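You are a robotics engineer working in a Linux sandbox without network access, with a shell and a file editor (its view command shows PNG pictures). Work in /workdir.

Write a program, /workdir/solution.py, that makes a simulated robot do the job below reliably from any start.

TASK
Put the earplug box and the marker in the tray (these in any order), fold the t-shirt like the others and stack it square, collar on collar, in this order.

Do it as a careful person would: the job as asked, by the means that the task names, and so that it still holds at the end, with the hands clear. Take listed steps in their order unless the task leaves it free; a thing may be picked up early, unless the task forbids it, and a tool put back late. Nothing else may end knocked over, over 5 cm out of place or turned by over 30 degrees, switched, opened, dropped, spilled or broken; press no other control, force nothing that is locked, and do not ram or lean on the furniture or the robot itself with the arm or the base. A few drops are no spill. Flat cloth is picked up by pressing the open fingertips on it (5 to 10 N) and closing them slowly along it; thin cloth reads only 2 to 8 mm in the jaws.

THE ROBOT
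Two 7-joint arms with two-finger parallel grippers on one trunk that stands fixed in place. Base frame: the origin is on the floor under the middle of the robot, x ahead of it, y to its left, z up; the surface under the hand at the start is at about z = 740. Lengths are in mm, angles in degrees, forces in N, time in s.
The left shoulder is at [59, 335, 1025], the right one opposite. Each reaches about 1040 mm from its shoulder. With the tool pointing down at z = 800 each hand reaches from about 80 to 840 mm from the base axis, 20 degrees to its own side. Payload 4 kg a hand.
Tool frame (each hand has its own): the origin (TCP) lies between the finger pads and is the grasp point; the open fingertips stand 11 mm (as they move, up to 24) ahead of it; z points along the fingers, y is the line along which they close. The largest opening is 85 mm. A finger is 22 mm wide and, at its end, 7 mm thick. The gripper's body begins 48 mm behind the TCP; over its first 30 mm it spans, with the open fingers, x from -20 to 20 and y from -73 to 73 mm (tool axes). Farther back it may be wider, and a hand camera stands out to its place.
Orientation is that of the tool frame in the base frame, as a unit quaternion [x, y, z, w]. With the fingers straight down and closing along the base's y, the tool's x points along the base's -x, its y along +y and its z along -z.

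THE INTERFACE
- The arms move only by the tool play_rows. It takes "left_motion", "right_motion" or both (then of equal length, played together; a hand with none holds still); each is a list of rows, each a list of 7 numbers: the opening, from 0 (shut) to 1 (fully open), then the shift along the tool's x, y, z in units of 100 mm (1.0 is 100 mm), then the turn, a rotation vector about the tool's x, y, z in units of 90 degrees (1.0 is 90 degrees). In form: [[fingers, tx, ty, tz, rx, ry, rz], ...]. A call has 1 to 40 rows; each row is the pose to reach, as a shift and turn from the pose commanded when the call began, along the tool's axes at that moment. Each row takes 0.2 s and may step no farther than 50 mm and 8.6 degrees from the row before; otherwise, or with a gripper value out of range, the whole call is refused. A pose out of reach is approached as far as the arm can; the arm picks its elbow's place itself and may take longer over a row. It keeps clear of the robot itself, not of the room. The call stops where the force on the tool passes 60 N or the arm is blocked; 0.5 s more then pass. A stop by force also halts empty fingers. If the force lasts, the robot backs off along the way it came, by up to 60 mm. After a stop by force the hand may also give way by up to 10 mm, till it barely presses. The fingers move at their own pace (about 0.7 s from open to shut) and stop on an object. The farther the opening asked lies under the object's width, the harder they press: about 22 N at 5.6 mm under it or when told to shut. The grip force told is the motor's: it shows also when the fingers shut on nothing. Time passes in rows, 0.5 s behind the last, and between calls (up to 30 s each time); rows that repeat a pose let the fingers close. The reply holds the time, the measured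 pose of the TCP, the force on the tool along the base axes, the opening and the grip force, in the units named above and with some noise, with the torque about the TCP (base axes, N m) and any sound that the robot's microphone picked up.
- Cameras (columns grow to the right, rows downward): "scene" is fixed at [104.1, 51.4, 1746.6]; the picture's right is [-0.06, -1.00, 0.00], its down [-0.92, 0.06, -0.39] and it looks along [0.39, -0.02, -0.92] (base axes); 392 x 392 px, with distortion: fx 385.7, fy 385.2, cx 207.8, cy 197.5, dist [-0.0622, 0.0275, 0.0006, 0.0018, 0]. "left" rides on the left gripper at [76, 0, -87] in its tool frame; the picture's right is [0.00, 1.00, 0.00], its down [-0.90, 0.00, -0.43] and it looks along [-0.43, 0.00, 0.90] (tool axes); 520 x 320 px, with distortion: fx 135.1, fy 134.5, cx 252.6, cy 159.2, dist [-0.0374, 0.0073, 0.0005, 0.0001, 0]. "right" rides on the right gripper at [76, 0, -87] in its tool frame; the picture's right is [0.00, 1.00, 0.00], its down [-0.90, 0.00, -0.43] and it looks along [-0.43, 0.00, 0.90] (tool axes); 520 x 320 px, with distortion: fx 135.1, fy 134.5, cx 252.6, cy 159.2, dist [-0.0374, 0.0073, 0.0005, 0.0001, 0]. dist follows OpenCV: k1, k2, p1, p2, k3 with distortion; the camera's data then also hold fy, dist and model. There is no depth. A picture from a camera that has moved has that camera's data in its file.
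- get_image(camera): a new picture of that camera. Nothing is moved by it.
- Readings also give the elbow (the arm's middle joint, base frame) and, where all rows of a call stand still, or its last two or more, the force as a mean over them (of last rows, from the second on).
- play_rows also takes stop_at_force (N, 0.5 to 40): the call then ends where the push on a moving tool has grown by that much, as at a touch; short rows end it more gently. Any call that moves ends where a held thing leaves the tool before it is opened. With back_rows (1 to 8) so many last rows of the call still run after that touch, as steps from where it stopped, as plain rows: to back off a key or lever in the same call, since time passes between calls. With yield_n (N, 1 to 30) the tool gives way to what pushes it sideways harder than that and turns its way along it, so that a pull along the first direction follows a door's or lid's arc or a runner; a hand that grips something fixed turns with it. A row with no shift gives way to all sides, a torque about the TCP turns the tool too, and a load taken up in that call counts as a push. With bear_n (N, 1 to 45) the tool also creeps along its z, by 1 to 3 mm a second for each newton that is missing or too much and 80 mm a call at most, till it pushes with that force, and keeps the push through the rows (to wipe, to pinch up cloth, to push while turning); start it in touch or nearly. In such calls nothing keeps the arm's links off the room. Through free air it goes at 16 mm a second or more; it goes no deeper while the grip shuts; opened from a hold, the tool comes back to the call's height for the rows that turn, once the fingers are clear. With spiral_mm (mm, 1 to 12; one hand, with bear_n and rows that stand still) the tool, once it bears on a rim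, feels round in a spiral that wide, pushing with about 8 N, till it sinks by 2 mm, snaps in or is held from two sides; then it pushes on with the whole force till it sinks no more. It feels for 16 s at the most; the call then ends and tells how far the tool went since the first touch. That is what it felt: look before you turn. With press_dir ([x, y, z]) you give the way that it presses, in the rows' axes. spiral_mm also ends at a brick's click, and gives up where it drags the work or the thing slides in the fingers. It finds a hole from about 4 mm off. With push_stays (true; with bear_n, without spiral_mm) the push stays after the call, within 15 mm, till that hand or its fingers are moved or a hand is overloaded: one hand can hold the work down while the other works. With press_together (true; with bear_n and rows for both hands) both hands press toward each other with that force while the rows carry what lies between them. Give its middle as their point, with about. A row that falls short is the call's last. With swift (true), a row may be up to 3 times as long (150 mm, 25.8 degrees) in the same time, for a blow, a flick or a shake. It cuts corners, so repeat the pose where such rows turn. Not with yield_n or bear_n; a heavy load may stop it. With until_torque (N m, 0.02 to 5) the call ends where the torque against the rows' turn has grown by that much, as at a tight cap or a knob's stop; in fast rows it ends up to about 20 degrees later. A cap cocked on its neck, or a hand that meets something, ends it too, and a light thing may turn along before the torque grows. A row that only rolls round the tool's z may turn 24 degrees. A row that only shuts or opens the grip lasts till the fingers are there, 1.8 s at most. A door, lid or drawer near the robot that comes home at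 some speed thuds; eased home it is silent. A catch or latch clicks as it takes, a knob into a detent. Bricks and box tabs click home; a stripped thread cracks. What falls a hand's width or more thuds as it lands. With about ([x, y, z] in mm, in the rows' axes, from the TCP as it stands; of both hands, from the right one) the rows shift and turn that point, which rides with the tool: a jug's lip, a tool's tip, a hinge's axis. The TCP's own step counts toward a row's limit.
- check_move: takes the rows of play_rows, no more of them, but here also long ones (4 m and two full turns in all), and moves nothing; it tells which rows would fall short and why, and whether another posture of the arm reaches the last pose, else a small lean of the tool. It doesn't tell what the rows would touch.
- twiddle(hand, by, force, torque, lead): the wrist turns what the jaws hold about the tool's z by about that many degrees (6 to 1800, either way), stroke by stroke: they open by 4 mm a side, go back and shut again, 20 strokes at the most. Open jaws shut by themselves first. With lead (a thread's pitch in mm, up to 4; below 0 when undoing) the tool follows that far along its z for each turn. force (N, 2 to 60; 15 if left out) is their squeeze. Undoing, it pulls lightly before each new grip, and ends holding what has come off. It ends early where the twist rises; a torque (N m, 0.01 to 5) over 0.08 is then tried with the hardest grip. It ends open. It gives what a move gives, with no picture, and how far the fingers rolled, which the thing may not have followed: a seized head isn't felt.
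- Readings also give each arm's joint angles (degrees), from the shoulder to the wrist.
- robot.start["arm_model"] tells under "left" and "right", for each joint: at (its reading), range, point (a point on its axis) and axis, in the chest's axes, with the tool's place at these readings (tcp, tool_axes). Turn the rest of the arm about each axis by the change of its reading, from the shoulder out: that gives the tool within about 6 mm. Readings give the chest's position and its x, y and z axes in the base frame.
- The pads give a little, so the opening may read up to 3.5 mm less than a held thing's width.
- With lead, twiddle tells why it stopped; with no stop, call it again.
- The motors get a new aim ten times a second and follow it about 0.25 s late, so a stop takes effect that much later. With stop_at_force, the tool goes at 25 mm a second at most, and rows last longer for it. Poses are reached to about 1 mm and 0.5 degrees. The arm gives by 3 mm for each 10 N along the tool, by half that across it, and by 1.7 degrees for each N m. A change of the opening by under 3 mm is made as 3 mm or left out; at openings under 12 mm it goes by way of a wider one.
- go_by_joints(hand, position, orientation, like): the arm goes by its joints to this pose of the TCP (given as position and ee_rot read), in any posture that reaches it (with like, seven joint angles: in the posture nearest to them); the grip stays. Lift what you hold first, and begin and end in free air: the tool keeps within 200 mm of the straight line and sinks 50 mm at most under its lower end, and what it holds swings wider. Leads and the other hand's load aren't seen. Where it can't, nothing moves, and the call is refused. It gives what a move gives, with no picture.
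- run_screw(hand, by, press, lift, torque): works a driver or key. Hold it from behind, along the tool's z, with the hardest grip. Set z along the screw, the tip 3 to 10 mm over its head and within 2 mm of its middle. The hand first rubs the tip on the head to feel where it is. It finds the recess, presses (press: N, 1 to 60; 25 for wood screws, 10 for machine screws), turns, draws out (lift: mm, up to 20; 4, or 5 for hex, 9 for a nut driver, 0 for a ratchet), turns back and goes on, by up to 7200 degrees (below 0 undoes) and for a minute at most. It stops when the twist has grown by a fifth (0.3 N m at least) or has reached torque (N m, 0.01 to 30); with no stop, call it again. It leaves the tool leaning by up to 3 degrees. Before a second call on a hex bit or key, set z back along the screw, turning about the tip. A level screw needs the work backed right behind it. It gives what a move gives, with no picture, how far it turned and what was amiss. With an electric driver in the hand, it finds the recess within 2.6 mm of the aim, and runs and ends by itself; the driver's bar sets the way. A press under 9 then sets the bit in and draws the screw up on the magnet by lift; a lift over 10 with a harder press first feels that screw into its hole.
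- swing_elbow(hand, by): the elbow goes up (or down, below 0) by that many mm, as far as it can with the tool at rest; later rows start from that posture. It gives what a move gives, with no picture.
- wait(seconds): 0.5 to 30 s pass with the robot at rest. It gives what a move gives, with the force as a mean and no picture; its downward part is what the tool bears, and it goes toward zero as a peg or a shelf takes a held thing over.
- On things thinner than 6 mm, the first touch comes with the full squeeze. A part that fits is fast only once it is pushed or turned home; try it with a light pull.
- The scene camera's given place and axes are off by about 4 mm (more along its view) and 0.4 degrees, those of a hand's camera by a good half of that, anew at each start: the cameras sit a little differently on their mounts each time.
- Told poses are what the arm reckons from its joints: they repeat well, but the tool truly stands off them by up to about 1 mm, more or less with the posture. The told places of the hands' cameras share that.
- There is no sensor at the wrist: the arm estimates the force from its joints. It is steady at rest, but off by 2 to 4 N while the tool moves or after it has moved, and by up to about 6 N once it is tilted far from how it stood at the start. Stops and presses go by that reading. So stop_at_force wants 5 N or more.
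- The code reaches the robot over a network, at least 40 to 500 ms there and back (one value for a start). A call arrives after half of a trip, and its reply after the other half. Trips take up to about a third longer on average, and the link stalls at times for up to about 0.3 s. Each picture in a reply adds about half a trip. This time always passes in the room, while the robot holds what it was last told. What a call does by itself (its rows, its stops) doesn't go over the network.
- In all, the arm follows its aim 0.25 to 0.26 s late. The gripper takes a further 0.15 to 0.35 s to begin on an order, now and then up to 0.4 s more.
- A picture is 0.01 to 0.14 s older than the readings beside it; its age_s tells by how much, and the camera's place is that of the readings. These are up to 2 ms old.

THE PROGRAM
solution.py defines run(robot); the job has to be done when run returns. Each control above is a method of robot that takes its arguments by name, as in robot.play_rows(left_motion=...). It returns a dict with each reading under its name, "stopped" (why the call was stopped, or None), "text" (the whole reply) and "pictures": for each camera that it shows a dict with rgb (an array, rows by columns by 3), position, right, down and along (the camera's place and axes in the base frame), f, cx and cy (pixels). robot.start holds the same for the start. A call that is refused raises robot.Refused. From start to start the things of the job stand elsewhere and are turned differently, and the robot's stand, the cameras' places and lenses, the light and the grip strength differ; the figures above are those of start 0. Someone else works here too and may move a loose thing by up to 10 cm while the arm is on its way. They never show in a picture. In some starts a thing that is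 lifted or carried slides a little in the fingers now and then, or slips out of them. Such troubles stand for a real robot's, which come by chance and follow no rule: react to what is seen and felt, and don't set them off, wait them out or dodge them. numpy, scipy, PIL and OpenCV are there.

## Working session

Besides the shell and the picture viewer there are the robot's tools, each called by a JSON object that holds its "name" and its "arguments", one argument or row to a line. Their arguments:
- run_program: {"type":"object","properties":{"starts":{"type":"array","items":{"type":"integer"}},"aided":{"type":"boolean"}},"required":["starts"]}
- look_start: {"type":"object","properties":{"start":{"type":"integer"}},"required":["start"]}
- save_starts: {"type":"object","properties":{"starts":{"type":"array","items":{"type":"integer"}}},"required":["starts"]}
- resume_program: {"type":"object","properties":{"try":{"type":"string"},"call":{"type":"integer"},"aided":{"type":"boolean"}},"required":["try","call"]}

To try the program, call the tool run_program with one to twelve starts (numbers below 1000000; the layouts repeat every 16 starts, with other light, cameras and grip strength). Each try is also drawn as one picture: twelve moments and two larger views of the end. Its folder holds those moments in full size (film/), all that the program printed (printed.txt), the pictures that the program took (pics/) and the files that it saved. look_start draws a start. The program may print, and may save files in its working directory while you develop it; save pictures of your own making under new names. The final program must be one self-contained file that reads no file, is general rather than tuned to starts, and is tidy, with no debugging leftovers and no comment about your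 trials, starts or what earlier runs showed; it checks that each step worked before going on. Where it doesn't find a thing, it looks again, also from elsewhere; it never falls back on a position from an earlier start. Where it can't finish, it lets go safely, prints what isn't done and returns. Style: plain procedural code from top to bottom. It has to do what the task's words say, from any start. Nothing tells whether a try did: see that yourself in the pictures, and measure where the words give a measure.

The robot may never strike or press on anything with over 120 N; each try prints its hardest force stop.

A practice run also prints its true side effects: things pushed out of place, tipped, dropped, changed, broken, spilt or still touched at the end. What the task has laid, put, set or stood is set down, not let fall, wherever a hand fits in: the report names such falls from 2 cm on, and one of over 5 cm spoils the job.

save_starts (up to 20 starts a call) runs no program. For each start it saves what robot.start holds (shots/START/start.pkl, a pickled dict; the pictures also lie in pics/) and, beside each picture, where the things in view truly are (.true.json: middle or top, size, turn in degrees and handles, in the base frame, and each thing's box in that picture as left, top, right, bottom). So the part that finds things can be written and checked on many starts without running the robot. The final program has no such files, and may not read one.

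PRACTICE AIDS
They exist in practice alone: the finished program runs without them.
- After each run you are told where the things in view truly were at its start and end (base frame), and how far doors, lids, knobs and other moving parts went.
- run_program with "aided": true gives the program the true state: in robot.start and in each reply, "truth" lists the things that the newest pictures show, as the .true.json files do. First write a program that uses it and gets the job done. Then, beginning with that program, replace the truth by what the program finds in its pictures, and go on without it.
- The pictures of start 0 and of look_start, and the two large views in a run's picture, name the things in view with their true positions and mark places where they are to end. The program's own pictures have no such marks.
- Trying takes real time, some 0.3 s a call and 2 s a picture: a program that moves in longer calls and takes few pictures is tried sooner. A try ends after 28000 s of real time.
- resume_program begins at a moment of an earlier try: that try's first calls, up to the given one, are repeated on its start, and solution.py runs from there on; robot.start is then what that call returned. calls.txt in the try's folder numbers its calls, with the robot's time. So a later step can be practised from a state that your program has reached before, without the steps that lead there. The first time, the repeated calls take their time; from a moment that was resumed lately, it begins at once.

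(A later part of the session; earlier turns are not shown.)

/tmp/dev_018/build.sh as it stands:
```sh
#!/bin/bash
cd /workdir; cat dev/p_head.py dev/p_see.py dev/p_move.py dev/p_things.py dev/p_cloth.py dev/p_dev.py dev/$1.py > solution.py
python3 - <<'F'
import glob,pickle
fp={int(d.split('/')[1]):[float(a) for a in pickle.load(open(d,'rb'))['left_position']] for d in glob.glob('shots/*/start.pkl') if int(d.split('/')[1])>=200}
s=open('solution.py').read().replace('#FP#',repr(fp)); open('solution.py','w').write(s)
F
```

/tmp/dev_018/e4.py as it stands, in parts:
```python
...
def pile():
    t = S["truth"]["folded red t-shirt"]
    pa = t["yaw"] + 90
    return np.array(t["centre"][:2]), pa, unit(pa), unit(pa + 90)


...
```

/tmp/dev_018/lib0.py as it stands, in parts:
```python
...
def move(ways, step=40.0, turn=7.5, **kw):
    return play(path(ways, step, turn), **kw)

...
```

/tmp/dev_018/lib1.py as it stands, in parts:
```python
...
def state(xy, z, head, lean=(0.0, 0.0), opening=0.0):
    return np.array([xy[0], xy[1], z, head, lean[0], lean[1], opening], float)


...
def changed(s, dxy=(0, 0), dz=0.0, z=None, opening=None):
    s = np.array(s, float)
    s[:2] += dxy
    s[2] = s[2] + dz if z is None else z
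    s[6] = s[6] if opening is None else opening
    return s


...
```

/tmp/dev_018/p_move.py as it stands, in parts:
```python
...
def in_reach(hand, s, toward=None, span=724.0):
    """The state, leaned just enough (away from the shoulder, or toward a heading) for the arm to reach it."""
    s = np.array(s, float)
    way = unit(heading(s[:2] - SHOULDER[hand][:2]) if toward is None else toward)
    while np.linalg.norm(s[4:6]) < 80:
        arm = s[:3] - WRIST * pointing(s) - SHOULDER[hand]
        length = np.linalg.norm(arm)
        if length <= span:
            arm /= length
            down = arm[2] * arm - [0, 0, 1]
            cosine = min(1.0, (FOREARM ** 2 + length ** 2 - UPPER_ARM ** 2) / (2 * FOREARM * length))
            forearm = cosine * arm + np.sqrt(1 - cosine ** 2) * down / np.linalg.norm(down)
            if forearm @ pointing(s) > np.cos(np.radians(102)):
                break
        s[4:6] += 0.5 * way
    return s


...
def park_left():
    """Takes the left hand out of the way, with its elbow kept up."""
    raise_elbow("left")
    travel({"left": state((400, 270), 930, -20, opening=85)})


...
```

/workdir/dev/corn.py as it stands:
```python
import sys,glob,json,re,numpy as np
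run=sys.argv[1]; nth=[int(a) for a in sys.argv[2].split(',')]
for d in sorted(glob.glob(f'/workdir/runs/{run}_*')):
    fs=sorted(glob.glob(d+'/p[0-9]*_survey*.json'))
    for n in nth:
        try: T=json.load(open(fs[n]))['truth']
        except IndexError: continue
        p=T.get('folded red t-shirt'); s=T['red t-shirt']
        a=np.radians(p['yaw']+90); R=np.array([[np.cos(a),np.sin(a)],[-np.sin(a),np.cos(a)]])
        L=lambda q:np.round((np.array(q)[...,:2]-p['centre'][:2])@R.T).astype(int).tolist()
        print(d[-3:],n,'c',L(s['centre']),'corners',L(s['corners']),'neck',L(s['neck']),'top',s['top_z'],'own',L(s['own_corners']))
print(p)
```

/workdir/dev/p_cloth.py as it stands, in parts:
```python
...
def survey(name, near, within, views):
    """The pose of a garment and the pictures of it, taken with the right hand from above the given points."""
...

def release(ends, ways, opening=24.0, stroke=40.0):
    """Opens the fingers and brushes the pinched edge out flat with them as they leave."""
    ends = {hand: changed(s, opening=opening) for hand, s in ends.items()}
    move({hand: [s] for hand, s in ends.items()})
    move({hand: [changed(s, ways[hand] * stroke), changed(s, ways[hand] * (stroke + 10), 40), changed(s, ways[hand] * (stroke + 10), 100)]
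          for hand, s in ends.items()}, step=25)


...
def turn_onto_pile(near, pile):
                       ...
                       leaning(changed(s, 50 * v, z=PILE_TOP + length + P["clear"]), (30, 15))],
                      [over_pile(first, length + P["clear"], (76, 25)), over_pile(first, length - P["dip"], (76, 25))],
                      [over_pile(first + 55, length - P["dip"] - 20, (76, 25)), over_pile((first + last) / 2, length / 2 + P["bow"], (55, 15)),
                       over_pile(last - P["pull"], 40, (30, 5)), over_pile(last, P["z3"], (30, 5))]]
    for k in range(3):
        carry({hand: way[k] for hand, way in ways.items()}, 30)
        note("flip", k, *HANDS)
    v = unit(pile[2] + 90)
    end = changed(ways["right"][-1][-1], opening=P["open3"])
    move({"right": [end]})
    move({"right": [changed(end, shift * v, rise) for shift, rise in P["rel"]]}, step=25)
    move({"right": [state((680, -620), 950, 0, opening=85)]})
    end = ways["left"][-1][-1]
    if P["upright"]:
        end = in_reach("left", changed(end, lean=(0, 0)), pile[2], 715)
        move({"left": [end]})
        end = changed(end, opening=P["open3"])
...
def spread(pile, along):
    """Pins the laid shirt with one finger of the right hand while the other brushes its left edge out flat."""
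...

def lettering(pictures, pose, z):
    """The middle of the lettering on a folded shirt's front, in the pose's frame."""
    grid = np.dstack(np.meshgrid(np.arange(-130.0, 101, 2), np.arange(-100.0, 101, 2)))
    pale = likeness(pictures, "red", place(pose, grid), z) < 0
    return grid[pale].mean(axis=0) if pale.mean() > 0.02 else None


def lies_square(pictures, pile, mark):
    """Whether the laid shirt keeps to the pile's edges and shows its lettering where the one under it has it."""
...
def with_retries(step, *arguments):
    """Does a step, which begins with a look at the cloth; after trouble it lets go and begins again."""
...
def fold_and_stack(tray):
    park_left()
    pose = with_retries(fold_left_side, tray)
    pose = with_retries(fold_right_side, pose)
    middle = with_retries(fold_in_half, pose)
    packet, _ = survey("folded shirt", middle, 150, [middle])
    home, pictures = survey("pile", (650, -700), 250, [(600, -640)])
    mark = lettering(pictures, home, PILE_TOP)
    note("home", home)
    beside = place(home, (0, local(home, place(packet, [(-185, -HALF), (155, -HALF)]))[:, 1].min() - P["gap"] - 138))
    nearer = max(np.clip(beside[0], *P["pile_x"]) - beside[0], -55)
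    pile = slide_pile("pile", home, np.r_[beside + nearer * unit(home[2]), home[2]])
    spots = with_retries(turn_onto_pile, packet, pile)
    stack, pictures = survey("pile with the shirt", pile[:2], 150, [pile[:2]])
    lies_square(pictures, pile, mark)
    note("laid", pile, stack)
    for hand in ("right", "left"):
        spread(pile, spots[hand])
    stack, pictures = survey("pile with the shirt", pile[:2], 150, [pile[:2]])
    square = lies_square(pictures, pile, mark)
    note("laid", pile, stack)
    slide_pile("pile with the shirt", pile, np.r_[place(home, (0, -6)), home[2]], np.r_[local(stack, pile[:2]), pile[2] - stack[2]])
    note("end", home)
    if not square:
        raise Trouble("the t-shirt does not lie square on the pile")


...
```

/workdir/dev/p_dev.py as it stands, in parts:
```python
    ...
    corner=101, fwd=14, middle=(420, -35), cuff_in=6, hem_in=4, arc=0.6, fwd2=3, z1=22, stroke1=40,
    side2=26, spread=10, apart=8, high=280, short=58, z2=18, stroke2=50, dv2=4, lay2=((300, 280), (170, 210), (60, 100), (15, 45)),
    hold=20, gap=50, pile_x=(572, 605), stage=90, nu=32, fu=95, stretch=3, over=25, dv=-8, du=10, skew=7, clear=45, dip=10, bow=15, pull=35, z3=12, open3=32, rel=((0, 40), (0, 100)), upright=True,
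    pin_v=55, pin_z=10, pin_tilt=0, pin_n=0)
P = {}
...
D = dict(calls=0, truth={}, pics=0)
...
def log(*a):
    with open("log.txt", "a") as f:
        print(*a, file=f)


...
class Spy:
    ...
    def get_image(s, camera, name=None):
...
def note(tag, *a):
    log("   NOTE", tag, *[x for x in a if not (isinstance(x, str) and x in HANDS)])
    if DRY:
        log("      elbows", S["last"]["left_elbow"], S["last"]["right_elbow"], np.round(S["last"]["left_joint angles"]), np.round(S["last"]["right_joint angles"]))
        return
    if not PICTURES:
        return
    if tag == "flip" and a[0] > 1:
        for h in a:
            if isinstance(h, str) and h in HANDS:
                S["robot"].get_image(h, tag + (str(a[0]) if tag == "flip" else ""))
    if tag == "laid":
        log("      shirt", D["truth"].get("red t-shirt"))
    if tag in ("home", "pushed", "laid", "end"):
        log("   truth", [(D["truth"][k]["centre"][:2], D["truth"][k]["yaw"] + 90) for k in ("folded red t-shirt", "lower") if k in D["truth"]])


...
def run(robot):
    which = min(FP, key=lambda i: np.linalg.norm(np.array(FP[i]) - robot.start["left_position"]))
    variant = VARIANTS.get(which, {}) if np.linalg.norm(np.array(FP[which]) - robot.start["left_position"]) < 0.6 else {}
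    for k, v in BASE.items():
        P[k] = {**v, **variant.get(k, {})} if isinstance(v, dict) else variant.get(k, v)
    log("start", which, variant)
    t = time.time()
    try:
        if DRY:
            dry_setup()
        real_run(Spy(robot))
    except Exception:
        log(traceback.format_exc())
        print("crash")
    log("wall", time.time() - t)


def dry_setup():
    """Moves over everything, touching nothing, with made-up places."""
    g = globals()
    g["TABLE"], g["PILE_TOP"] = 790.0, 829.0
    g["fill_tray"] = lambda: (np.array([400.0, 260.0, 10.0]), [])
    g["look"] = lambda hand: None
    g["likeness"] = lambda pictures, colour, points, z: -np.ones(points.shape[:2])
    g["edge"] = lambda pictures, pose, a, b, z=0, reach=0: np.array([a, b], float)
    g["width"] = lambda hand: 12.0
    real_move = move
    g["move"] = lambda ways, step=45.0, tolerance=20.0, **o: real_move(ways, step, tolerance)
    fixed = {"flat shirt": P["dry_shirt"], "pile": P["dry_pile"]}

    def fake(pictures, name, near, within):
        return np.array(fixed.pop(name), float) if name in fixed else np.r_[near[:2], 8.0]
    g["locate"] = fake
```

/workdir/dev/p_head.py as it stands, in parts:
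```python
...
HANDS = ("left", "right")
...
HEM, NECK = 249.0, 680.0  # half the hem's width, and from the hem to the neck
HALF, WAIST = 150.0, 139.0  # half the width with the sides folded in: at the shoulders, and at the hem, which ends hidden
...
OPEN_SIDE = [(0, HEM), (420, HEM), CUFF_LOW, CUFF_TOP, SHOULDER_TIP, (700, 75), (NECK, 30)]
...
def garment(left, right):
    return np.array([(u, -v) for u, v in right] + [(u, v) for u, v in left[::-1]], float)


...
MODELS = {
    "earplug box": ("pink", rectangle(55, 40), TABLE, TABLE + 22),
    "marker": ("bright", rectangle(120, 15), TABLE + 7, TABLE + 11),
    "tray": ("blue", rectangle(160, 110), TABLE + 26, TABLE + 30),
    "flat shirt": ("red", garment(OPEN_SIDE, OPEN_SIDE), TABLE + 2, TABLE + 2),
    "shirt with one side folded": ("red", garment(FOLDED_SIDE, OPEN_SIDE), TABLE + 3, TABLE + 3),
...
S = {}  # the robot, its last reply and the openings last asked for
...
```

```bash
cd /workdir && python3 - <<'F'
import cv2,glob,numpy as np
rows=[]
for k in (1,3,5):
    ims=[]
    for pat in ('flip0_left','flip0_right','flip1_left','flip1_right'):
        f=glob.glob(f'runs/014_start{k}/p*{pat}.png')[0]; im=cv2.imread(f)[:260,130:390]
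        ims.append(cv2.resize(im,None,fx=1.5,fy=1.5,interpolation=cv2.INTER_CUBIC))
    rows.append(np.hstack(ims))
cv2.imwrite('/tmp/s.png',np.vstack(rows))
F
```

```text
(no output)
```

View /tmp/s.png

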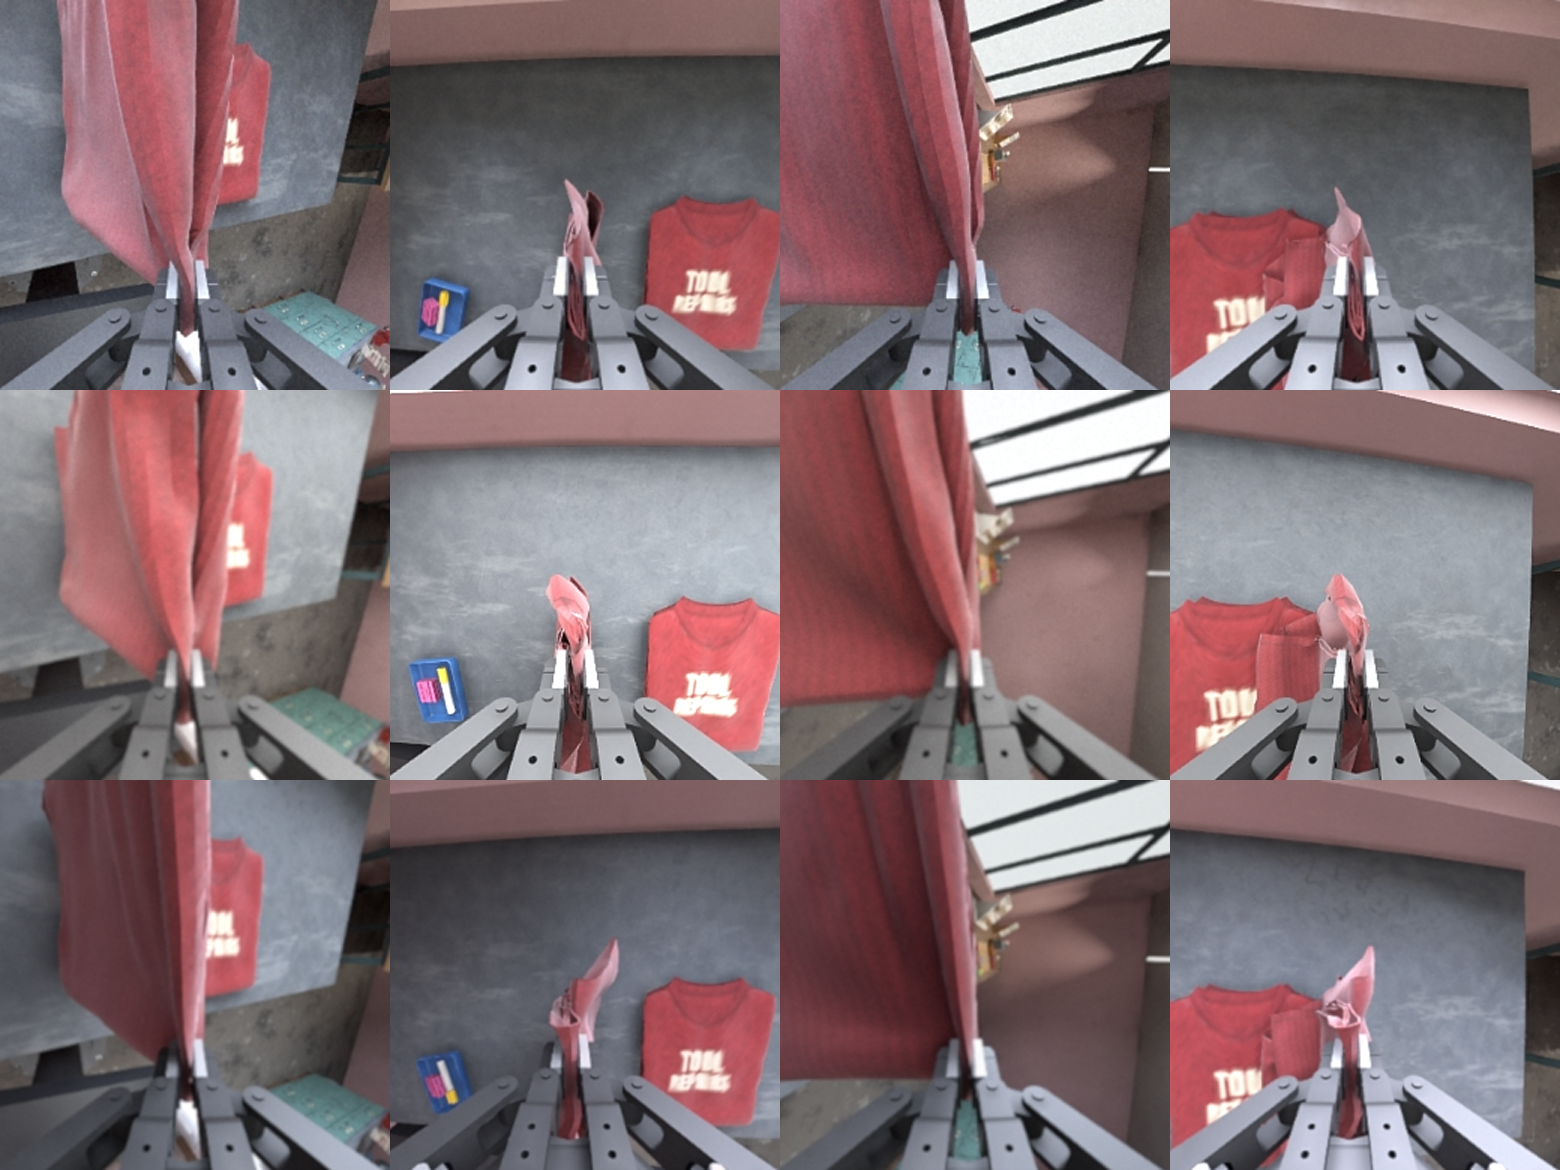

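```bash
cd /workdir && grep -E "locate (tray|marker|earplug)" runs/020_start327/log.txt | cut -c1-120; python3 - <<'F'
def sub(f,a,b,n=1):
    s=open(f).read(); assert s.count(a)>=1,(f,a); open(f,'w').write(s.replace(a,b) if n==0 else s.replace(a,b,n))
h,c,d='dev/p_head.py','dev/p_cloth.py','dev/p_dev.py'
s=open(c).read()
a=s.index('    end = changed(ways["right"][-1][-1], opening=P["open3"])'); b=s.index('def lettering')
s=s[:a]+'''    release({"right": ways["right"][-1][-1]}, {"right": v}, 32, P["stroke3"], P["rise3"])
    move({"right": [state((680, -620), 950, 0, opening=85)]})
    upright = changed(ways["left"][-1][-1], lean=(0, 0))
    move({"left": [upright]})
    release({"left": upright}, {"left": v}, 32, P["stroke3"], P["rise3"])
    park_left()


'''+s[b:]
open(c,'w').write(s)
sub(c,'''    spots = with_retries(turn_onto_pile, packet, pile)
    stack, pictures = survey("pile with the shirt", pile[:2], 150, [pile[:2]])
    lies_square(pictures, pile, mark)
    note("laid", pile, stack)
    for hand in ("right", "left"):
        spread(pile, spots[hand])
''','''    with_retries(turn_onto_pile, packet, pile)
''')
sub(c,'''def release(ends, ways, opening=24.0, stroke=40.0):''','''def release(ends, ways, opening=24.0, stroke=40.0, rise=0.0):''')
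sub(c,'''    move({hand: [changed(s, ways[hand] * stroke), changed(s, ways[hand] * (stroke + 10), 40), changed(s, ways[hand] * (stroke + 10), 100)]
          for hand, s in ends.items()}, step=25)
''','''    path = [(10, rise)] * (rise > 0) + [(stroke, rise), (stroke + 10, 40), (stroke + 10, 100)]
    move({hand: [changed(s, ways[hand] * shift, up) for shift, up in path] for hand, s in ends.items()}, step=25)
''')
sub(d,'''z3=12, open3=32, rel=((0, 40), (0, 100)), upright=True,
    pin_v=55, pin_z=10, pin_tilt=0, pin_n=0)''','z3=12, stroke3=70, rise3=6.5, half=160)')
sub(d,"short=58","short=55")
sub(d,'''    if tag == "flip" and a[0] > 1:
        for h in a:
            if isinstance(h, str) and h in HANDS:
                S["robot"].get_image(h, tag + (str(a[0]) if tag == "flip" else ""))
''','''    if tag == "flip" and a[0] > 0:
        S["robot"].get_image("right", tag + str(a[0]))
        log("      shirt", D["truth"].get("red t-shirt"))
''')
sub(d,'''    log("start", which, variant)
''','''    log("start", which, variant)
    set_half(P["half"])
''')
sub(d,'''def dry_setup():''','''def set_half(h):
    g = globals()
    g["HALF"], g["WAIST"] = float(h), h - 11.0
    side, packet = [(0, WAIST), (673, HALF), (700, 75), (NECK, 30)], [(-185, HALF), (158, HALF), (185, 75), (165, 30)]
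    for name, outline in (("shirt with one side folded", garment(side, OPEN_SIDE)), ("shirt with both sides folded", garment(side, side)), ("folded shirt", garment(packet, packet))):
        MODELS[name] = (MODELS[name][0], outline, *MODELS[name][2:])


def dry_setup():''')
F
cat > dev/v3.py <<'F'
DRY, PICTURES = 0, 1
A, B, C = dict(over=28), dict(over=28, dip=-5), dict(over=35, dv=-4, clear=30)
E, G = dict(half=154, over=35, dip=-5, dv=0), dict(half=154, over=30, dip=-20, dv=0)
VARIANTS = dict(zip(range(332, 344), (A, B, C, E, G, A, B, E, A, C, E, G)))
F
sed -i 's/^VARIANTS.*/VARIANTS = {17: dict(dry_pile=(610, -660, 14)), 33: dict(dry_shirt=(381, -280, 9), dry_pile=(712, -731, 0)), 49: dict(dry_shirt=(331, -230, 9), dry_pile=(690, -750, 8)),/' dev/v_dry.py
dev/build.sh v_dry && python3 dev/fake.py 1 17 33 49 65 && grep -B1 -E "NOTE flip" /tmp/fake/log.txt | cut -c1-200; grep -n "TABLE + 5\|(12, -20)" dev/p_cloth.py | head
```

```text
   locate tray [386.6, 261.7, 45.5] 0.94 [382.0, 264.0, 755.0] -44.0
   locate marker [588.2, 92.3, 20.0] 0.68 [583.0, 92.0, 749.0] 21.0
   locate earplug box [456.0, 67.2, -32.2] 0.85 [453.0, 65.0, 751.0] -32.0
   locate marker [586.9, 92.8, 20.6] 0.82 [583.0, 92.0, 749.0] 21.0
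   locate tray [388.4, 268.9, 45.9] 0.92 [382.0, 264.0, 755.0] -44.0
   locate tray [386.6, 261.8, 45.6] 0.93 [382.0, 264.0, 755.0] -44.0
   locate marker [376.0, 278.2, 45.8] 0.93 [371.0, 279.0, 753.0] 46.0
   locate earplug box [456.1, 67.4, -32.2] 0.84 [453.0, 65.0, 751.0] -32.0
   locate earplug box [453.8, 67.5, -31.7] 0.89 [453.0, 65.0, 751.0] -32.0
   locate tray [380.0, 268.4, 46.0] 0.89 [382.0, 264.0, 755.0] -44.0
   locate tray [380.0, 269.2, 45.8] 0.90 [382.0, 264.0, 755.0] -44.0
   locate tray [386.6, 261.7, 45.5] 0.93 [382.0, 264.0, 755.0] -44.0
   locate marker [375.9, 278.4, 46.0] 0.88 [371.0, 279.0, 753.0] 46.0
   locate earplug box [402.4, 253.1, 43.7] 0.90 [397.0, 254.0, 755.0] 46.0
Done.
1 246.6 
Done.
17 226.20000000000002 
Done.
33 249.0 
Done.
49 263.59999999999997 
Done.
65 243.6 
#72 with_retries/turn_onto_pile/<lambda> t=194 real 0 n=14  | l [374, -112, 1152, 8, 9, -29] F[0, 0, 0] w3.0 e[198, 320, 1422] | r [621, -81, 1152, 8, 14, 6] F[0, 0, 0] w3.0 e[231, -459, 1387]
   NOTE flip 0
--
#73 with_retries/turn_onto_pile/<lambda> t=198 real 0 n=18  | l [449, -570, 1097, 8, 23, -72] F[0, 0, 0] w3.0 e[198, 320, 1422] | r [695, -535, 1097, 8, 24, -7] F[0, 0, 0] w3.0 e[231, -459, 1387]
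   NOTE flip 1
--
#74 with_retries/turn_onto_pile/<lambda> t=202 real 0 n=15  | l [410, -296, 841, 8, 9, -29] F[0, 0, 0] w3.0 e[198, 320, 1422] | r [658, -268, 841, 8, 5, 1] F[0, 0, 0] w3.0 e[231, -459, 1387]
   NOTE flip 2
41:    beside = place((*here[:2], here[3]), [[(12, -20), (17, -21), (22, -22)]])
42:    return likeness([look(hand)], "red", beside, TABLE + 5).mean() < 0.3
135:        far = changed(s, (drag - 15) * v + P["fwd"] * u, z=TABLE + 55, lean=0.6 * s[4:6])
232:        states.append(changed(tip, z=TABLE + 5 + 11 * np.sin(tilt) - 12 * np.cos(tilt) + uneven))
```

{"name": "save_starts", "arguments": {
  "starts": [332,333,334,335,336,337,338,339,340,341,342,343]
}}

```text
shots/332: start.pkl, pics/000_scene.true.json, pics/000_right.true.json, pics/000_left.true.json
shots/333: start.pkl, pics/000_scene.true.json, pics/000_right.true.json, pics/000_left.true.json
shots/334: start.pkl, pics/000_scene.true.json, pics/000_right.true.json, pics/000_left.true.json
shots/335: start.pkl, pics/000_scene.true.json, pics/000_right.true.json, pics/000_left.true.json
shots/336: start.pkl, pics/000_scene.true.json, pics/000_right.true.json, pics/000_left.true.json
shots/337: start.pkl, pics/000_scene.true.json, pics/000_right.true.json, pics/000_left.true.json
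shots/338: start.pkl, pics/000_scene.true.json, pics/000_right.true.json, pics/000_left.true.json
shots/339: start.pkl, pics/000_scene.true.json, pics/000_right.true.json, pics/000_left.true.json
shots/340: start.pkl, pics/000_scene.true.json, pics/000_right.true.json, pics/000_left.true.json
shots/341: start.pkl, pics/000_scene.true.json, pics/000_right.true.json, pics/000_left.true.json
shots/342: start.pkl, pics/000_scene.true.json, pics/000_right.true.json, pics/000_left.true.json
shots/343: start.pkl, pics/000_scene.true.json, pics/000_right.true.json, pics/000_left.true.json
```

```bash
cd /workdir && sed -i 's/while np.linalg.norm(s\[4:6\]) < 80:/while np.linalg.norm(s[4:6]) < 90:/' dev/p_move.py && sed -i 's/gap=50/gap=46/' dev/p_dev.py && dev/build.sh v3 && python3 -c "import ast;ast.parse(open('solution.py').read())"
```

```text
(no output)
```

{"name": "run_program", "arguments": {
  "starts": [332,333,334,335,336,337,338,339,340,341,342,343],
  "aided": true
}}

```text
start 332: the program ran to its end; ended at 355 s after 157 calls; force stops 0; side effects: none; picture: runs/022_start332/film.png
truly, at the start (base frame, mm): earplug box middle [346.0, 16.0, 751.0], turned -36.0 degrees; tray inside top [421.0, 264.0, 744.0], turned -73.0 degrees; marker middle [546.0, 116.0, 749.0], turned 9.0 degrees; red t-shirt middle [694.0, -223.0, 742.0], its own corners (two of the hem, then the upper outer ends) [[370.0, -526.0, 742.0], [292.0, -34.0, 742.0], [816.0, 163.0, 741.0], [931.0, -551.0, 741.0]], the middle of its top edge [1003.0, -173.0, 742.0], 100% lying open; tray middle [421.0, 264.0, 755.0], turned -73.0 degrees
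truly, at the end (base frame, mm): earplug box middle [424.0, 247.0, 755.0], turned 18.0 degrees; tray inside top [421.0, 264.0, 744.0], turned -73.0 degrees; marker middle [414.0, 286.0, 753.0], turned 18.0 degrees; red t-shirt middle [623.0, -739.0, 790.0], its own corners (two of the hem, then the upper outer ends) [[754.0, -678.0, 796.0], [753.0, -788.0, 782.0], [691.0, -820.0, 794.0], [690.0, -800.0, 803.0]], the middle of its top edge [813.0, -738.0, 781.0], 31% lying open; tray middle [421.0, 264.0, 755.0], turned -73.0 degrees; folded red t-shirt middle [649.0, -718.0, 769.0], turned -88.0 degrees; folded red t-shirt middle [653.0, -723.0, 750.0], turned -89.0 degrees
Done.

start 333: the program ran to its end; ended at 334 s after 152 calls; force stops 0; side effects: none; picture: runs/022_start333/film.png
truly, at the start (base frame, mm): earplug box middle [373.0, 141.0, 751.0], turned -89.0 degrees; tray inside top [438.0, 282.0, 744.0], turned -61.0 degrees; marker middle [540.0, 49.0, 749.0], turned 16.0 degrees; red t-shirt middle [694.0, -223.0, 742.0], its own corners (two of the hem, then the upper outer ends) [[370.0, -526.0, 742.0], [292.0, -35.0, 742.0], [817.0, 163.0, 741.0], [930.0, -552.0, 741.0]], the middle of its top edge [1003.0, -174.0, 742.0], 100% lying open; tray middle [438.0, 282.0, 755.0], turned -61.0 degrees
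truly, at the end (base frame, mm): earplug box middle [444.0, 267.0, 755.0], turned 29.0 degrees; tray inside top [438.0, 282.0, 744.0], turned -61.0 degrees; marker middle [428.0, 300.0, 753.0], turned 29.0 degrees; red t-shirt middle [637.0, -743.0, 791.0], its own corners (two of the hem, then the upper outer ends) [[770.0, -668.0, 785.0], [779.0, -769.0, 780.0], [694.0, -810.0, 798.0], [712.0, -784.0, 806.0]], the middle of its top edge [825.0, -737.0, 781.0], 30% lying open; tray middle [438.0, 282.0, 755.0], turned -61.0 degrees; folded red t-shirt middle [656.0, -727.0, 769.0], turned -85.0 degrees; folded red t-shirt middle [660.0, -728.0, 750.0], turned -86.0 degrees
Done.

start 334: the program ran to its end; ended at 348 s after 157 calls; force stops 0; side effects: none; picture: runs/022_start334/film.png
truly, at the start (base frame, mm): earplug box middle [389.0, 124.0, 751.0], turned -33.0 degrees; tray inside top [451.0, 271.0, 744.0], turned -92.0 degrees; marker middle [528.0, 104.0, 749.0], turned 11.0 degrees; red t-shirt middle [694.0, -223.0, 742.0], its own corners (two of the hem, then the upper outer ends) [[370.0, -526.0, 742.0], [292.0, -35.0, 742.0], [817.0, 163.0, 741.0], [930.0, -552.0, 741.0]], the middle of its top edge [1003.0, -174.0, 742.0], 100% lying open; tray middle [451.0, 271.0, 755.0], turned -92.0 degrees
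truly, at the end (base frame, mm): earplug box middle [449.0, 252.0, 755.0], turned -2.0 degrees; tray inside top [451.0, 271.0, 744.0], turned -92.0 degrees; marker middle [450.0, 291.0, 753.0], turned -2.0 degrees; red t-shirt middle [605.0, -740.0, 791.0], its own corners (two of the hem, then the upper outer ends) [[755.0, -668.0, 784.0], [734.0, -753.0, 781.0], [670.0, -790.0, 792.0], [684.0, -797.0, 799.0]], the middle of its top edge [794.0, -741.0, 781.0], 30% lying open; tray middle [451.0, 271.0, 755.0], turned -92.0 degrees; folded red t-shirt middle [636.0, -725.0, 769.0], turned -87.0 degrees
Done.

start 335: the program ran to its end; ended at 330 s after 152 calls; force stops 0; side effects: none; picture: runs/022_start335/film.png
truly, at the start (base frame, mm): earplug box middle [362.0, 144.0, 751.0], turned -46.0 degrees; tray inside top [405.0, 270.0, 744.0], turned -106.0 degrees; marker middle [475.0, 45.0, 749.0], turned -6.0 degrees; red t-shirt middle [694.0, -223.0, 742.0], its own corners (two of the hem, then the upper outer ends) [[370.0, -526.0, 742.0], [292.0, -34.0, 742.0], [816.0, 163.0, 741.0], [931.0, -551.0, 741.0]], the middle of its top edge [1003.0, -173.0, 742.0], 100% lying open; tray middle [405.0, 270.0, 755.0], turned -106.0 degrees
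truly, at the end (base frame, mm): earplug box middle [401.0, 251.0, 755.0], turned -16.0 degrees; tray inside top [405.0, 270.0, 744.0], turned -106.0 degrees; marker middle [409.0, 288.0, 753.0], turned -16.0 degrees; red t-shirt middle [620.0, -765.0, 791.0], its own corners (two of the hem, then the upper outer ends) [[741.0, -650.0, 789.0], [748.0, -786.0, 782.0], [652.0, -835.0, 796.0], [691.0, -815.0, 803.0]], the middle of its top edge [803.0, -712.0, 781.0], 30% lying open; tray middle [405.0, 270.0, 755.0], turned -106.0 degrees; folded red t-shirt middle [634.0, -744.0, 769.0], turned -82.0 degrees; folded red t-shirt middle [640.0, -745.0, 750.0], turned -82.0 degrees
Done.

start 336: the program ran to its end; ended at 337 s after 152 calls; force stops 0; side effects: none; picture: runs/022_start336/film.png
truly, at the start (base frame, mm): earplug box middle [374.0, 43.0, 751.0], turned -43.0 degrees; tray inside top [455.0, 256.0, 744.0], turned -96.0 degrees; marker middle [580.0, 36.0, 749.0], turned 4.0 degrees; red t-shirt middle [744.0, -223.0, 742.0], its own corners (two of the hem, then the upper outer ends) [[420.0, -526.0, 742.0], [342.0, -35.0, 742.0], [867.0, 163.0, 741.0], [980.0, -552.0, 741.0]], the middle of its top edge [1053.0, -174.0, 742.0], 100% lying open; tray middle [455.0, 256.0, 755.0], turned -96.0 degrees
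truly, at the end (base frame, mm): earplug box middle [456.0, 238.0, 755.0], turned -7.0 degrees; tray inside top [455.0, 256.0, 744.0], turned -96.0 degrees; marker middle [456.0, 275.0, 753.0], turned -6.0 degrees; red t-shirt middle [679.0, -734.0, 790.0], its own corners (two of the hem, then the upper outer ends) [[825.0, -676.0, 793.0], [827.0, -792.0, 781.0], [744.0, -816.0, 791.0], [734.0, -802.0, 804.0]], the middle of its top edge [862.0, -723.0, 781.0], 29% lying open; tray middle [455.0, 256.0, 755.0], turned -96.0 degrees; folded red t-shirt middle [698.0, -726.0, 769.0], turned -89.0 degrees; folded red t-shirt middle [700.0, -727.0, 750.0], turned -89.0 degrees
Done.

start 337: the program ran to its end; ended at 349 s after 152 calls; force stops 0; side effects: none; picture: runs/022_start337/film.png
truly, at the start (base frame, mm): earplug box middle [321.0, 70.0, 751.0], turned -39.0 degrees; tray inside top [381.0, 246.0, 744.0], turned -95.0 degrees; marker middle [447.0, 80.0, 749.0], turned 16.0 degrees; red t-shirt middle [694.0, -223.0, 742.0], its own corners (two of the hem, then the upper outer ends) [[370.0, -526.0, 742.0], [292.0, -34.0, 742.0], [816.0, 163.0, 741.0], [931.0, -551.0, 741.0]], the middle of its top edge [1003.0, -173.0, 742.0], 100% lying open; tray middle [381.0, 246.0, 755.0], turned -95.0 degrees
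truly, at the end (base frame, mm): earplug box middle [379.0, 224.0, 755.0], turned -5.0 degrees; tray inside top [381.0, 246.0, 744.0], turned -95.0 degrees; marker middle [381.0, 264.0, 753.0], turned -6.0 degrees; red t-shirt middle [682.0, -754.0, 791.0], its own corners (two of the hem, then the upper outer ends) [[819.0, -681.0, 795.0], [813.0, -773.0, 781.0], [752.0, -803.0, 793.0], [745.0, -791.0, 804.0]], the middle of its top edge [867.0, -757.0, 781.0], 30% lying open; tray middle [381.0, 246.0, 755.0], turned -95.0 degrees; folded red t-shirt middle [703.0, -736.0, 769.0], turned -89.0 degrees; folded red t-shirt middle [707.0, -738.0, 750.0], turned -89.0 degrees
Done.

start 338: the program ran to its end; ended at 315 s after 154 calls; force stops 0; side effects: none; picture: runs/022_start338/film.png
truly, at the start (base frame, mm): earplug box middle [350.0, 156.0, 751.0], turned -76.0 degrees; tray inside top [486.0, 351.0, 744.0], turned -103.0 degrees; marker middle [520.0, 221.0, 749.0], turned 3.0 degrees; red t-shirt middle [694.0, -173.0, 742.0], its own corners (two of the hem, then the upper outer ends) [[370.0, -476.0, 742.0], [292.0, 15.0, 742.0], [817.0, 213.0, 741.0], [930.0, -502.0, 741.0]], the middle of its top edge [1003.0, -124.0, 742.0], 100% lying open; tray middle [486.0, 351.0, 755.0], turned -103.0 degrees
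truly, at the end (base frame, mm): earplug box middle [482.0, 336.0, 755.0], turned -13.0 degrees; tray inside top [486.0, 351.0, 744.0], turned -103.0 degrees; marker middle [491.0, 370.0, 753.0], turned -13.0 degrees; red t-shirt middle [620.0, -703.0, 790.0], its own corners (two of the hem, then the upper outer ends) [[746.0, -618.0, 788.0], [767.0, -731.0, 781.0], [669.0, -800.0, 800.0], [694.0, -749.0, 802.0]], the middle of its top edge [800.0, -653.0, 781.0], 30% lying open; tray middle [486.0, 351.0, 755.0], turned -103.0 degrees; folded red t-shirt middle [634.0, -678.0, 769.0], turned -79.0 degrees; folded red t-shirt middle [639.0, -682.0, 750.0], turned -80.0 degrees
Done.

start 339: the program ran to its end; ended at 338 s after 152 calls; force stops 0; side effects: none; picture: runs/022_start339/film.png
truly, at the start (base frame, mm): earplug box middle [377.0, 118.0, 751.0], turned -53.0 degrees; tray inside top [415.0, 249.0, 744.0], turned -74.0 degrees; marker middle [510.0, 136.0, 749.0], turned -3.0 degrees; red t-shirt middle [694.0, -223.0, 742.0], its own corners (two of the hem, then the upper outer ends) [[370.0, -526.0, 742.0], [292.0, -35.0, 742.0], [817.0, 163.0, 741.0], [930.0, -552.0, 741.0]], the middle of its top edge [1003.0, -174.0, 742.0], 100% lying open; tray middle [415.0, 249.0, 755.0], turned -74.0 degrees
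truly, at the end (base frame, mm): earplug box middle [420.0, 230.0, 755.0], turned 16.0 degrees; tray inside top [415.0, 249.0, 744.0], turned -74.0 degrees; marker middle [409.0, 268.0, 753.0], turned 17.0 degrees; red t-shirt middle [641.0, -734.0, 789.0], its own corners (two of the hem, then the upper outer ends) [[773.0, -653.0, 781.0], [770.0, -773.0, 785.0], [689.0, -854.0, 793.0], [715.0, -792.0, 801.0]], the middle of its top edge [835.0, -701.0, 781.0], 32% lying open; tray middle [415.0, 249.0, 755.0], turned -74.0 degrees; folded red t-shirt middle [663.0, -725.0, 769.0], turned -82.0 degrees; folded red t-shirt middle [667.0, -725.0, 750.0], turned -83.0 degrees
Done.

start 340: the program ran to its end; ended at 329 s after 152 calls; force stops 0; side effects: none; picture: runs/022_start340/film.png
truly, at the start (base frame, mm): earplug box middle [444.0, 25.0, 751.0], turned -87.0 degrees; tray inside top [465.0, 273.0, 744.0], turned -63.0 degrees; marker middle [548.0, 89.0, 749.0], turned -6.0 degrees; red t-shirt middle [694.0, -223.0, 742.0], its own corners (two of the hem, then the upper outer ends) [[370.0, -526.0, 742.0], [292.0, -34.0, 742.0], [816.0, 163.0, 741.0], [931.0, -551.0, 741.0]], the middle of its top edge [1003.0, -173.0, 742.0], 100% lying open; tray middle [465.0, 273.0, 755.0], turned -63.0 degrees
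truly, at the end (base frame, mm): earplug box middle [475.0, 255.0, 755.0], turned 28.0 degrees; tray inside top [465.0, 273.0, 744.0], turned -63.0 degrees; marker middle [454.0, 287.0, 753.0], turned 27.0 degrees; red t-shirt middle [625.0, -721.0, 791.0], its own corners (two of the hem, then the upper outer ends) [[777.0, -660.0, 790.0], [740.0, -733.0, 781.0], [697.0, -756.0, 788.0], [700.0, -782.0, 798.0]], the middle of its top edge [815.0, -724.0, 781.0], 29% lying open; tray middle [465.0, 273.0, 755.0], turned -63.0 degrees; folded red t-shirt middle [648.0, -712.0, 769.0], turned -91.0 degrees; folded red t-shirt middle [654.0, -716.0, 750.0], turned -92.0 degrees
Done.

start 341: the program ran to its end; ended at 338 s after 153 calls; force stops 0; side effects: none; picture: runs/022_start341/film.png
truly, at the start (base frame, mm): earplug box middle [333.0, 60.0, 751.0], turned -85.0 degrees; tray inside top [381.0, 263.0, 744.0], turned -70.0 degrees; marker middle [452.0, 113.0, 749.0], turned -32.0 degrees; red t-shirt middle [694.0, -223.0, 742.0], its own corners (two of the hem, then the upper outer ends) [[370.0, -526.0, 742.0], [292.0, -34.0, 742.0], [816.0, 163.0, 741.0], [931.0, -551.0, 741.0]], the middle of its top edge [1003.0, -173.0, 742.0], 100% lying open; tray middle [381.0, 263.0, 755.0], turned -70.0 degrees
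truly, at the end (base frame, mm): earplug box middle [384.0, 248.0, 755.0], turned 20.0 degrees; tray inside top [381.0, 263.0, 744.0], turned -70.0 degrees; marker middle [372.0, 282.0, 753.0], turned -161.0 degrees; red t-shirt middle [596.0, -730.0, 790.0], its own corners (two of the hem, then the upper outer ends) [[728.0, -646.0, 788.0], [739.0, -781.0, 781.0], [654.0, -818.0, 793.0], [667.0, -781.0, 801.0]], the middle of its top edge [785.0, -713.0, 781.0], 30% lying open; tray middle [381.0, 263.0, 755.0], turned -70.0 degrees; folded red t-shirt middle [609.0, -735.0, 769.0], turned -89.0 degrees; folded red t-shirt middle [609.0, -733.0, 750.0], turned -91.0 degrees
Done.

start 342: the program ran to its end; ended at 311 s after 152 calls; force stops 0; side effects: none; picture: runs/022_start342/film.png
truly, at the start (base frame, mm): earplug box middle [352.0, 100.0, 751.0], turned -91.0 degrees; tray inside top [386.0, 297.0, 744.0], turned -77.0 degrees; marker middle [457.0, 96.0, 749.0], turned -16.0 degrees; red t-shirt middle [694.0, -173.0, 742.0], its own corners (two of the hem, then the upper outer ends) [[370.0, -476.0, 742.0], [292.0, 16.0, 742.0], [816.0, 213.0, 741.0], [931.0, -501.0, 741.0]], the middle of its top edge [1003.0, -123.0, 742.0], 100% lying open; tray middle [386.0, 297.0, 755.0], turned -77.0 degrees
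truly, at the end (base frame, mm): earplug box middle [388.0, 283.0, 755.0], turned 13.0 degrees; tray inside top [386.0, 297.0, 744.0], turned -77.0 degrees; marker middle [383.0, 319.0, 753.0], turned 12.0 degrees; red t-shirt middle [591.0, -677.0, 791.0], its own corners (two of the hem, then the upper outer ends) [[731.0, -604.0, 788.0], [700.0, -684.0, 781.0], [607.0, -729.0, 799.0], [668.0, -731.0, 806.0]], the middle of its top edge [780.0, -635.0, 781.0], 30% lying open; tray middle [386.0, 297.0, 755.0], turned -77.0 degrees; folded red t-shirt middle [613.0, -660.0, 769.0], turned -81.0 degrees; folded red t-shirt middle [617.0, -658.0, 750.0], turned -83.0 degrees
Done.

start 343: the program ran to its end; ended at 322 s after 152 calls; force stops 0; side effects: none; picture: runs/022_start343/film.png
truly, at the start (base frame, mm): earplug box middle [453.0, 65.0, 751.0], turned -32.0 degrees; tray inside top [383.0, 264.0, 744.0], turned -44.0 degrees; marker middle [583.0, 92.0, 749.0], turned 21.0 degrees; red t-shirt middle [694.0, -223.0, 742.0], its own corners (two of the hem, then the upper outer ends) [[370.0, -526.0, 742.0], [292.0, -35.0, 742.0], [817.0, 163.0, 741.0], [930.0, -552.0, 741.0]], the middle of its top edge [1003.0, -174.0, 742.0], 100% lying open; tray middle [383.0, 264.0, 755.0], turned -44.0 degrees
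truly, at the end (base frame, mm): earplug box middle [395.0, 252.0, 755.0], turned 46.0 degrees; tray inside top [383.0, 264.0, 744.0], turned -44.0 degrees; marker middle [368.0, 277.0, 753.0], turned 46.0 degrees; red t-shirt middle [597.0, -729.0, 791.0], its own corners (two of the hem, then the upper outer ends) [[725.0, -657.0, 794.0], [735.0, -744.0, 781.0], [634.0, -797.0, 799.0], [671.0, -773.0, 805.0]], the middle of its top edge [781.0, -708.0, 781.0], 29% lying open; tray middle [383.0, 264.0, 755.0], turned -44.0 degrees; folded red t-shirt middle [621.0, -716.0, 769.0], turned -83.0 degrees
Done.
```

```bash
cd /workdir; for d in runs/022_*; do echo $(head -1 $d/log.txt | cut -c7- | tr -d "'{}") $(grep "NOTE packet" $d/log.txt | cut -c15-60 ) $(grep -c '!!' $d/log.txt) $(grep "NOTE square" $d/log.txt | cut -c15- | sed 's/\.0//g'); done;  python3 dev/corn.py 022 -3; grep -h '!!' runs/022_*/log.txt | grep -v "as much as" | cut -c1-200; python3 dev/frame.py 022 4 survey -3 800 1.1
```

```text
332 over: 28 [560.5 -22.8 9.9] [161.8 154.2] -186.634464 0 [[11, 15], [8, -13], [-10, -5], [-2, 5]] [-35.1 0.5] [-33.2 -2.2]
333 over: 28, dip: -5 [565.3 -23.7 7.7] [159.9 153.5] -184.351111 0 [[2, -0], [8, -10], [-4, -3], [-4, 6]] [-36.5 1.5] [-29.3 -18.2]
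334 over: 35, dv: -4, clear: 30 [565.6 -19.8 5.6] [159.1 157.4] -185.207800 0 [[6, 14], [-1, -25], [-3, 5], [-8, 4]] [-34.3 -0.2] [-39.4 4.8]
335 half: 154, over: 35, dip: -5, dv: 0 [563.1 -28.7 6.8] [154.7 149.1] -184.939571 0 [[4, 4], [4, -6], [-4, 3], [15, 2]] [-36.2 0.2] [-27.3 12.2]
336 half: 154, over: 30, dip: -20, dv: 0 [623.3 -42.3 6.7] [158.2 150.5] -182.381045 0 [[11, 17], [14, -8], [2, -2], [-3, -5]] [-37. -0.6] [-37.7 9.2]
337 over: 28 [576.7 -40.6 5.5] [165.7 157. ] -183.072503 0 [[7, 9], [6, -13], [-8, 8], [-5, -3]] [-36.4 1.4] [-34.8 -4.8]
338 over: 28, dip: -5 [577.7 -0.9 6.2] [157.3 154.6] -183.482303 0 [[11, 6], [3, 8], [-2, -10], [5, 1]] [-36.7 1.2] [-28.6 3.2]
339 half: 154, over: 35, dip: -5, dv: 0 [562.3 -30.4 8.5] [162.2 153.1] -187.162654 0 [[17, 25], [3, -17], [-4, -7], [8, 10]] [-34.9 -0.5] [-28.3 13.8]
340 over: 28 [563.3 -30.6 8.6] [156.6 152.9] -184.962346 0 [[-0, -0], [7, -16], [-2, 11], [2, 3]] [-35. 1.1] [-30.1 -1.8]
341 over: 35, dv: -4, clear: 30 [563. -35.1 8.8] [162.2 159.1] -184.716578 0 [[18, 12], [7, 4], [4, 20], [17, 5]] [-34.7 -0.5] [-23.1 13.3]
342 half: 154, over: 35, dip: -5, dv: 0 [558.7 -0.5 7.5] [152.6 146.6] -184.484184 0 [[-9, 1], [4, -5], [-3, 4], [1, 2]] [-35.9 0.5] [-29.9 0.4]
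343 half: 154, over: 30, dip: -20, dv: 0 [576.7 -59.3 10.7] [157.3 147.2] -183.250410 0 [[0, 8], [4, -12], [10, 11], [-6, -5]] [-36.1 0.3] [-34.3 -0.2]
332 -3 c [-24, -8] corners [[-185, 142], [-190, -140], [150, -147], [142, 131]] neck [166, -11] top 814.0 own [[109, 51], [105, -60], [41, -90], [41, -69]]
333 -3 c [-21, -11] corners [[-177, 134], [-189, -133], [151, -147], [144, 134]] neck [166, -22] top 815.0 own [[119, 53], [119, -49], [31, -83], [51, -58]]
334 -3 c [-27, -2] corners [[-175, 147], [-202, -127], [145, -137], [153, 131]] neck [161, -15] top 817.0 own [[126, 61], [100, -24], [34, -56], [48, -64]]
335 -3 c [-17, -6] corners [[-176, 136], [-177, -132], [161, -142], [155, 140]] neck [171, 18] top 814.0 own [[120, 89], [106, -46], [3, -81], [46, -67]]
336 -3 c [-19, -3] corners [[-174, 146], [-180, -129], [148, -141], [147, 130]] neck [162, 4] top 815.0 own [[128, 53], [127, -64], [44, -87], [34, -73]]
337 -3 c [-22, -6] corners [[-175, 139], [-191, -136], [158, -133], [139, 148]] neck [162, -11] top 816.0 own [[116, 66], [109, -26], [48, -55], [41, -43]]
338 -3 c [-17, -9] corners [[-174, 133], [-165, -140], [149, -154], [148, 137]] neck [168, 6] top 815.0 own [[123, 50], [122, -64], [13, -113], [47, -68]]
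339 -3 c [-22, -2] corners [[-180, 148], [-172, -137], [155, -143], [158, 142]] neck [173, 6] top 820.0 own [[119, 62], [100, -58], [9, -127], [43, -69]]
340 -3 c [-23, -3] corners [[-171, 135], [-189, -133], [160, -130], [147, 140]] neck [167, -5] top 820.0 own [[128, 59], [91, -15], [49, -38], [53, -64]]
341 -3 c [-13, 6] corners [[-183, 142], [-172, -126], [169, -126], [152, 157]] neck [176, 24] top 816.0 own [[119, 90], [129, -46], [45, -82], [58, -44]]
342 -3 c [-24, -10] corners [[-177, 127], [-194, -134], [151, -144], [150, 134]] neck [168, 3] top 816.0 own [[126, 41], [84, -35], [-16, -64], [45, -76]]
343 -3 c [-24, -3] corners [[-176, 141], [-189, -123], [152, -138], [140, 138]] neck [162, -4] top 817.0 own [[112, 54], [112, -35], [5, -75], [46, -56]]
{'name': 'folded red t-shirt', 'centre': [577.0, -405.0, 769.0], 'size': [286.0, 372.0, 20.0], 'yaw': -83.0, 'tilt': 0, 'foot_top_z': [760.0, 779.0]}
```

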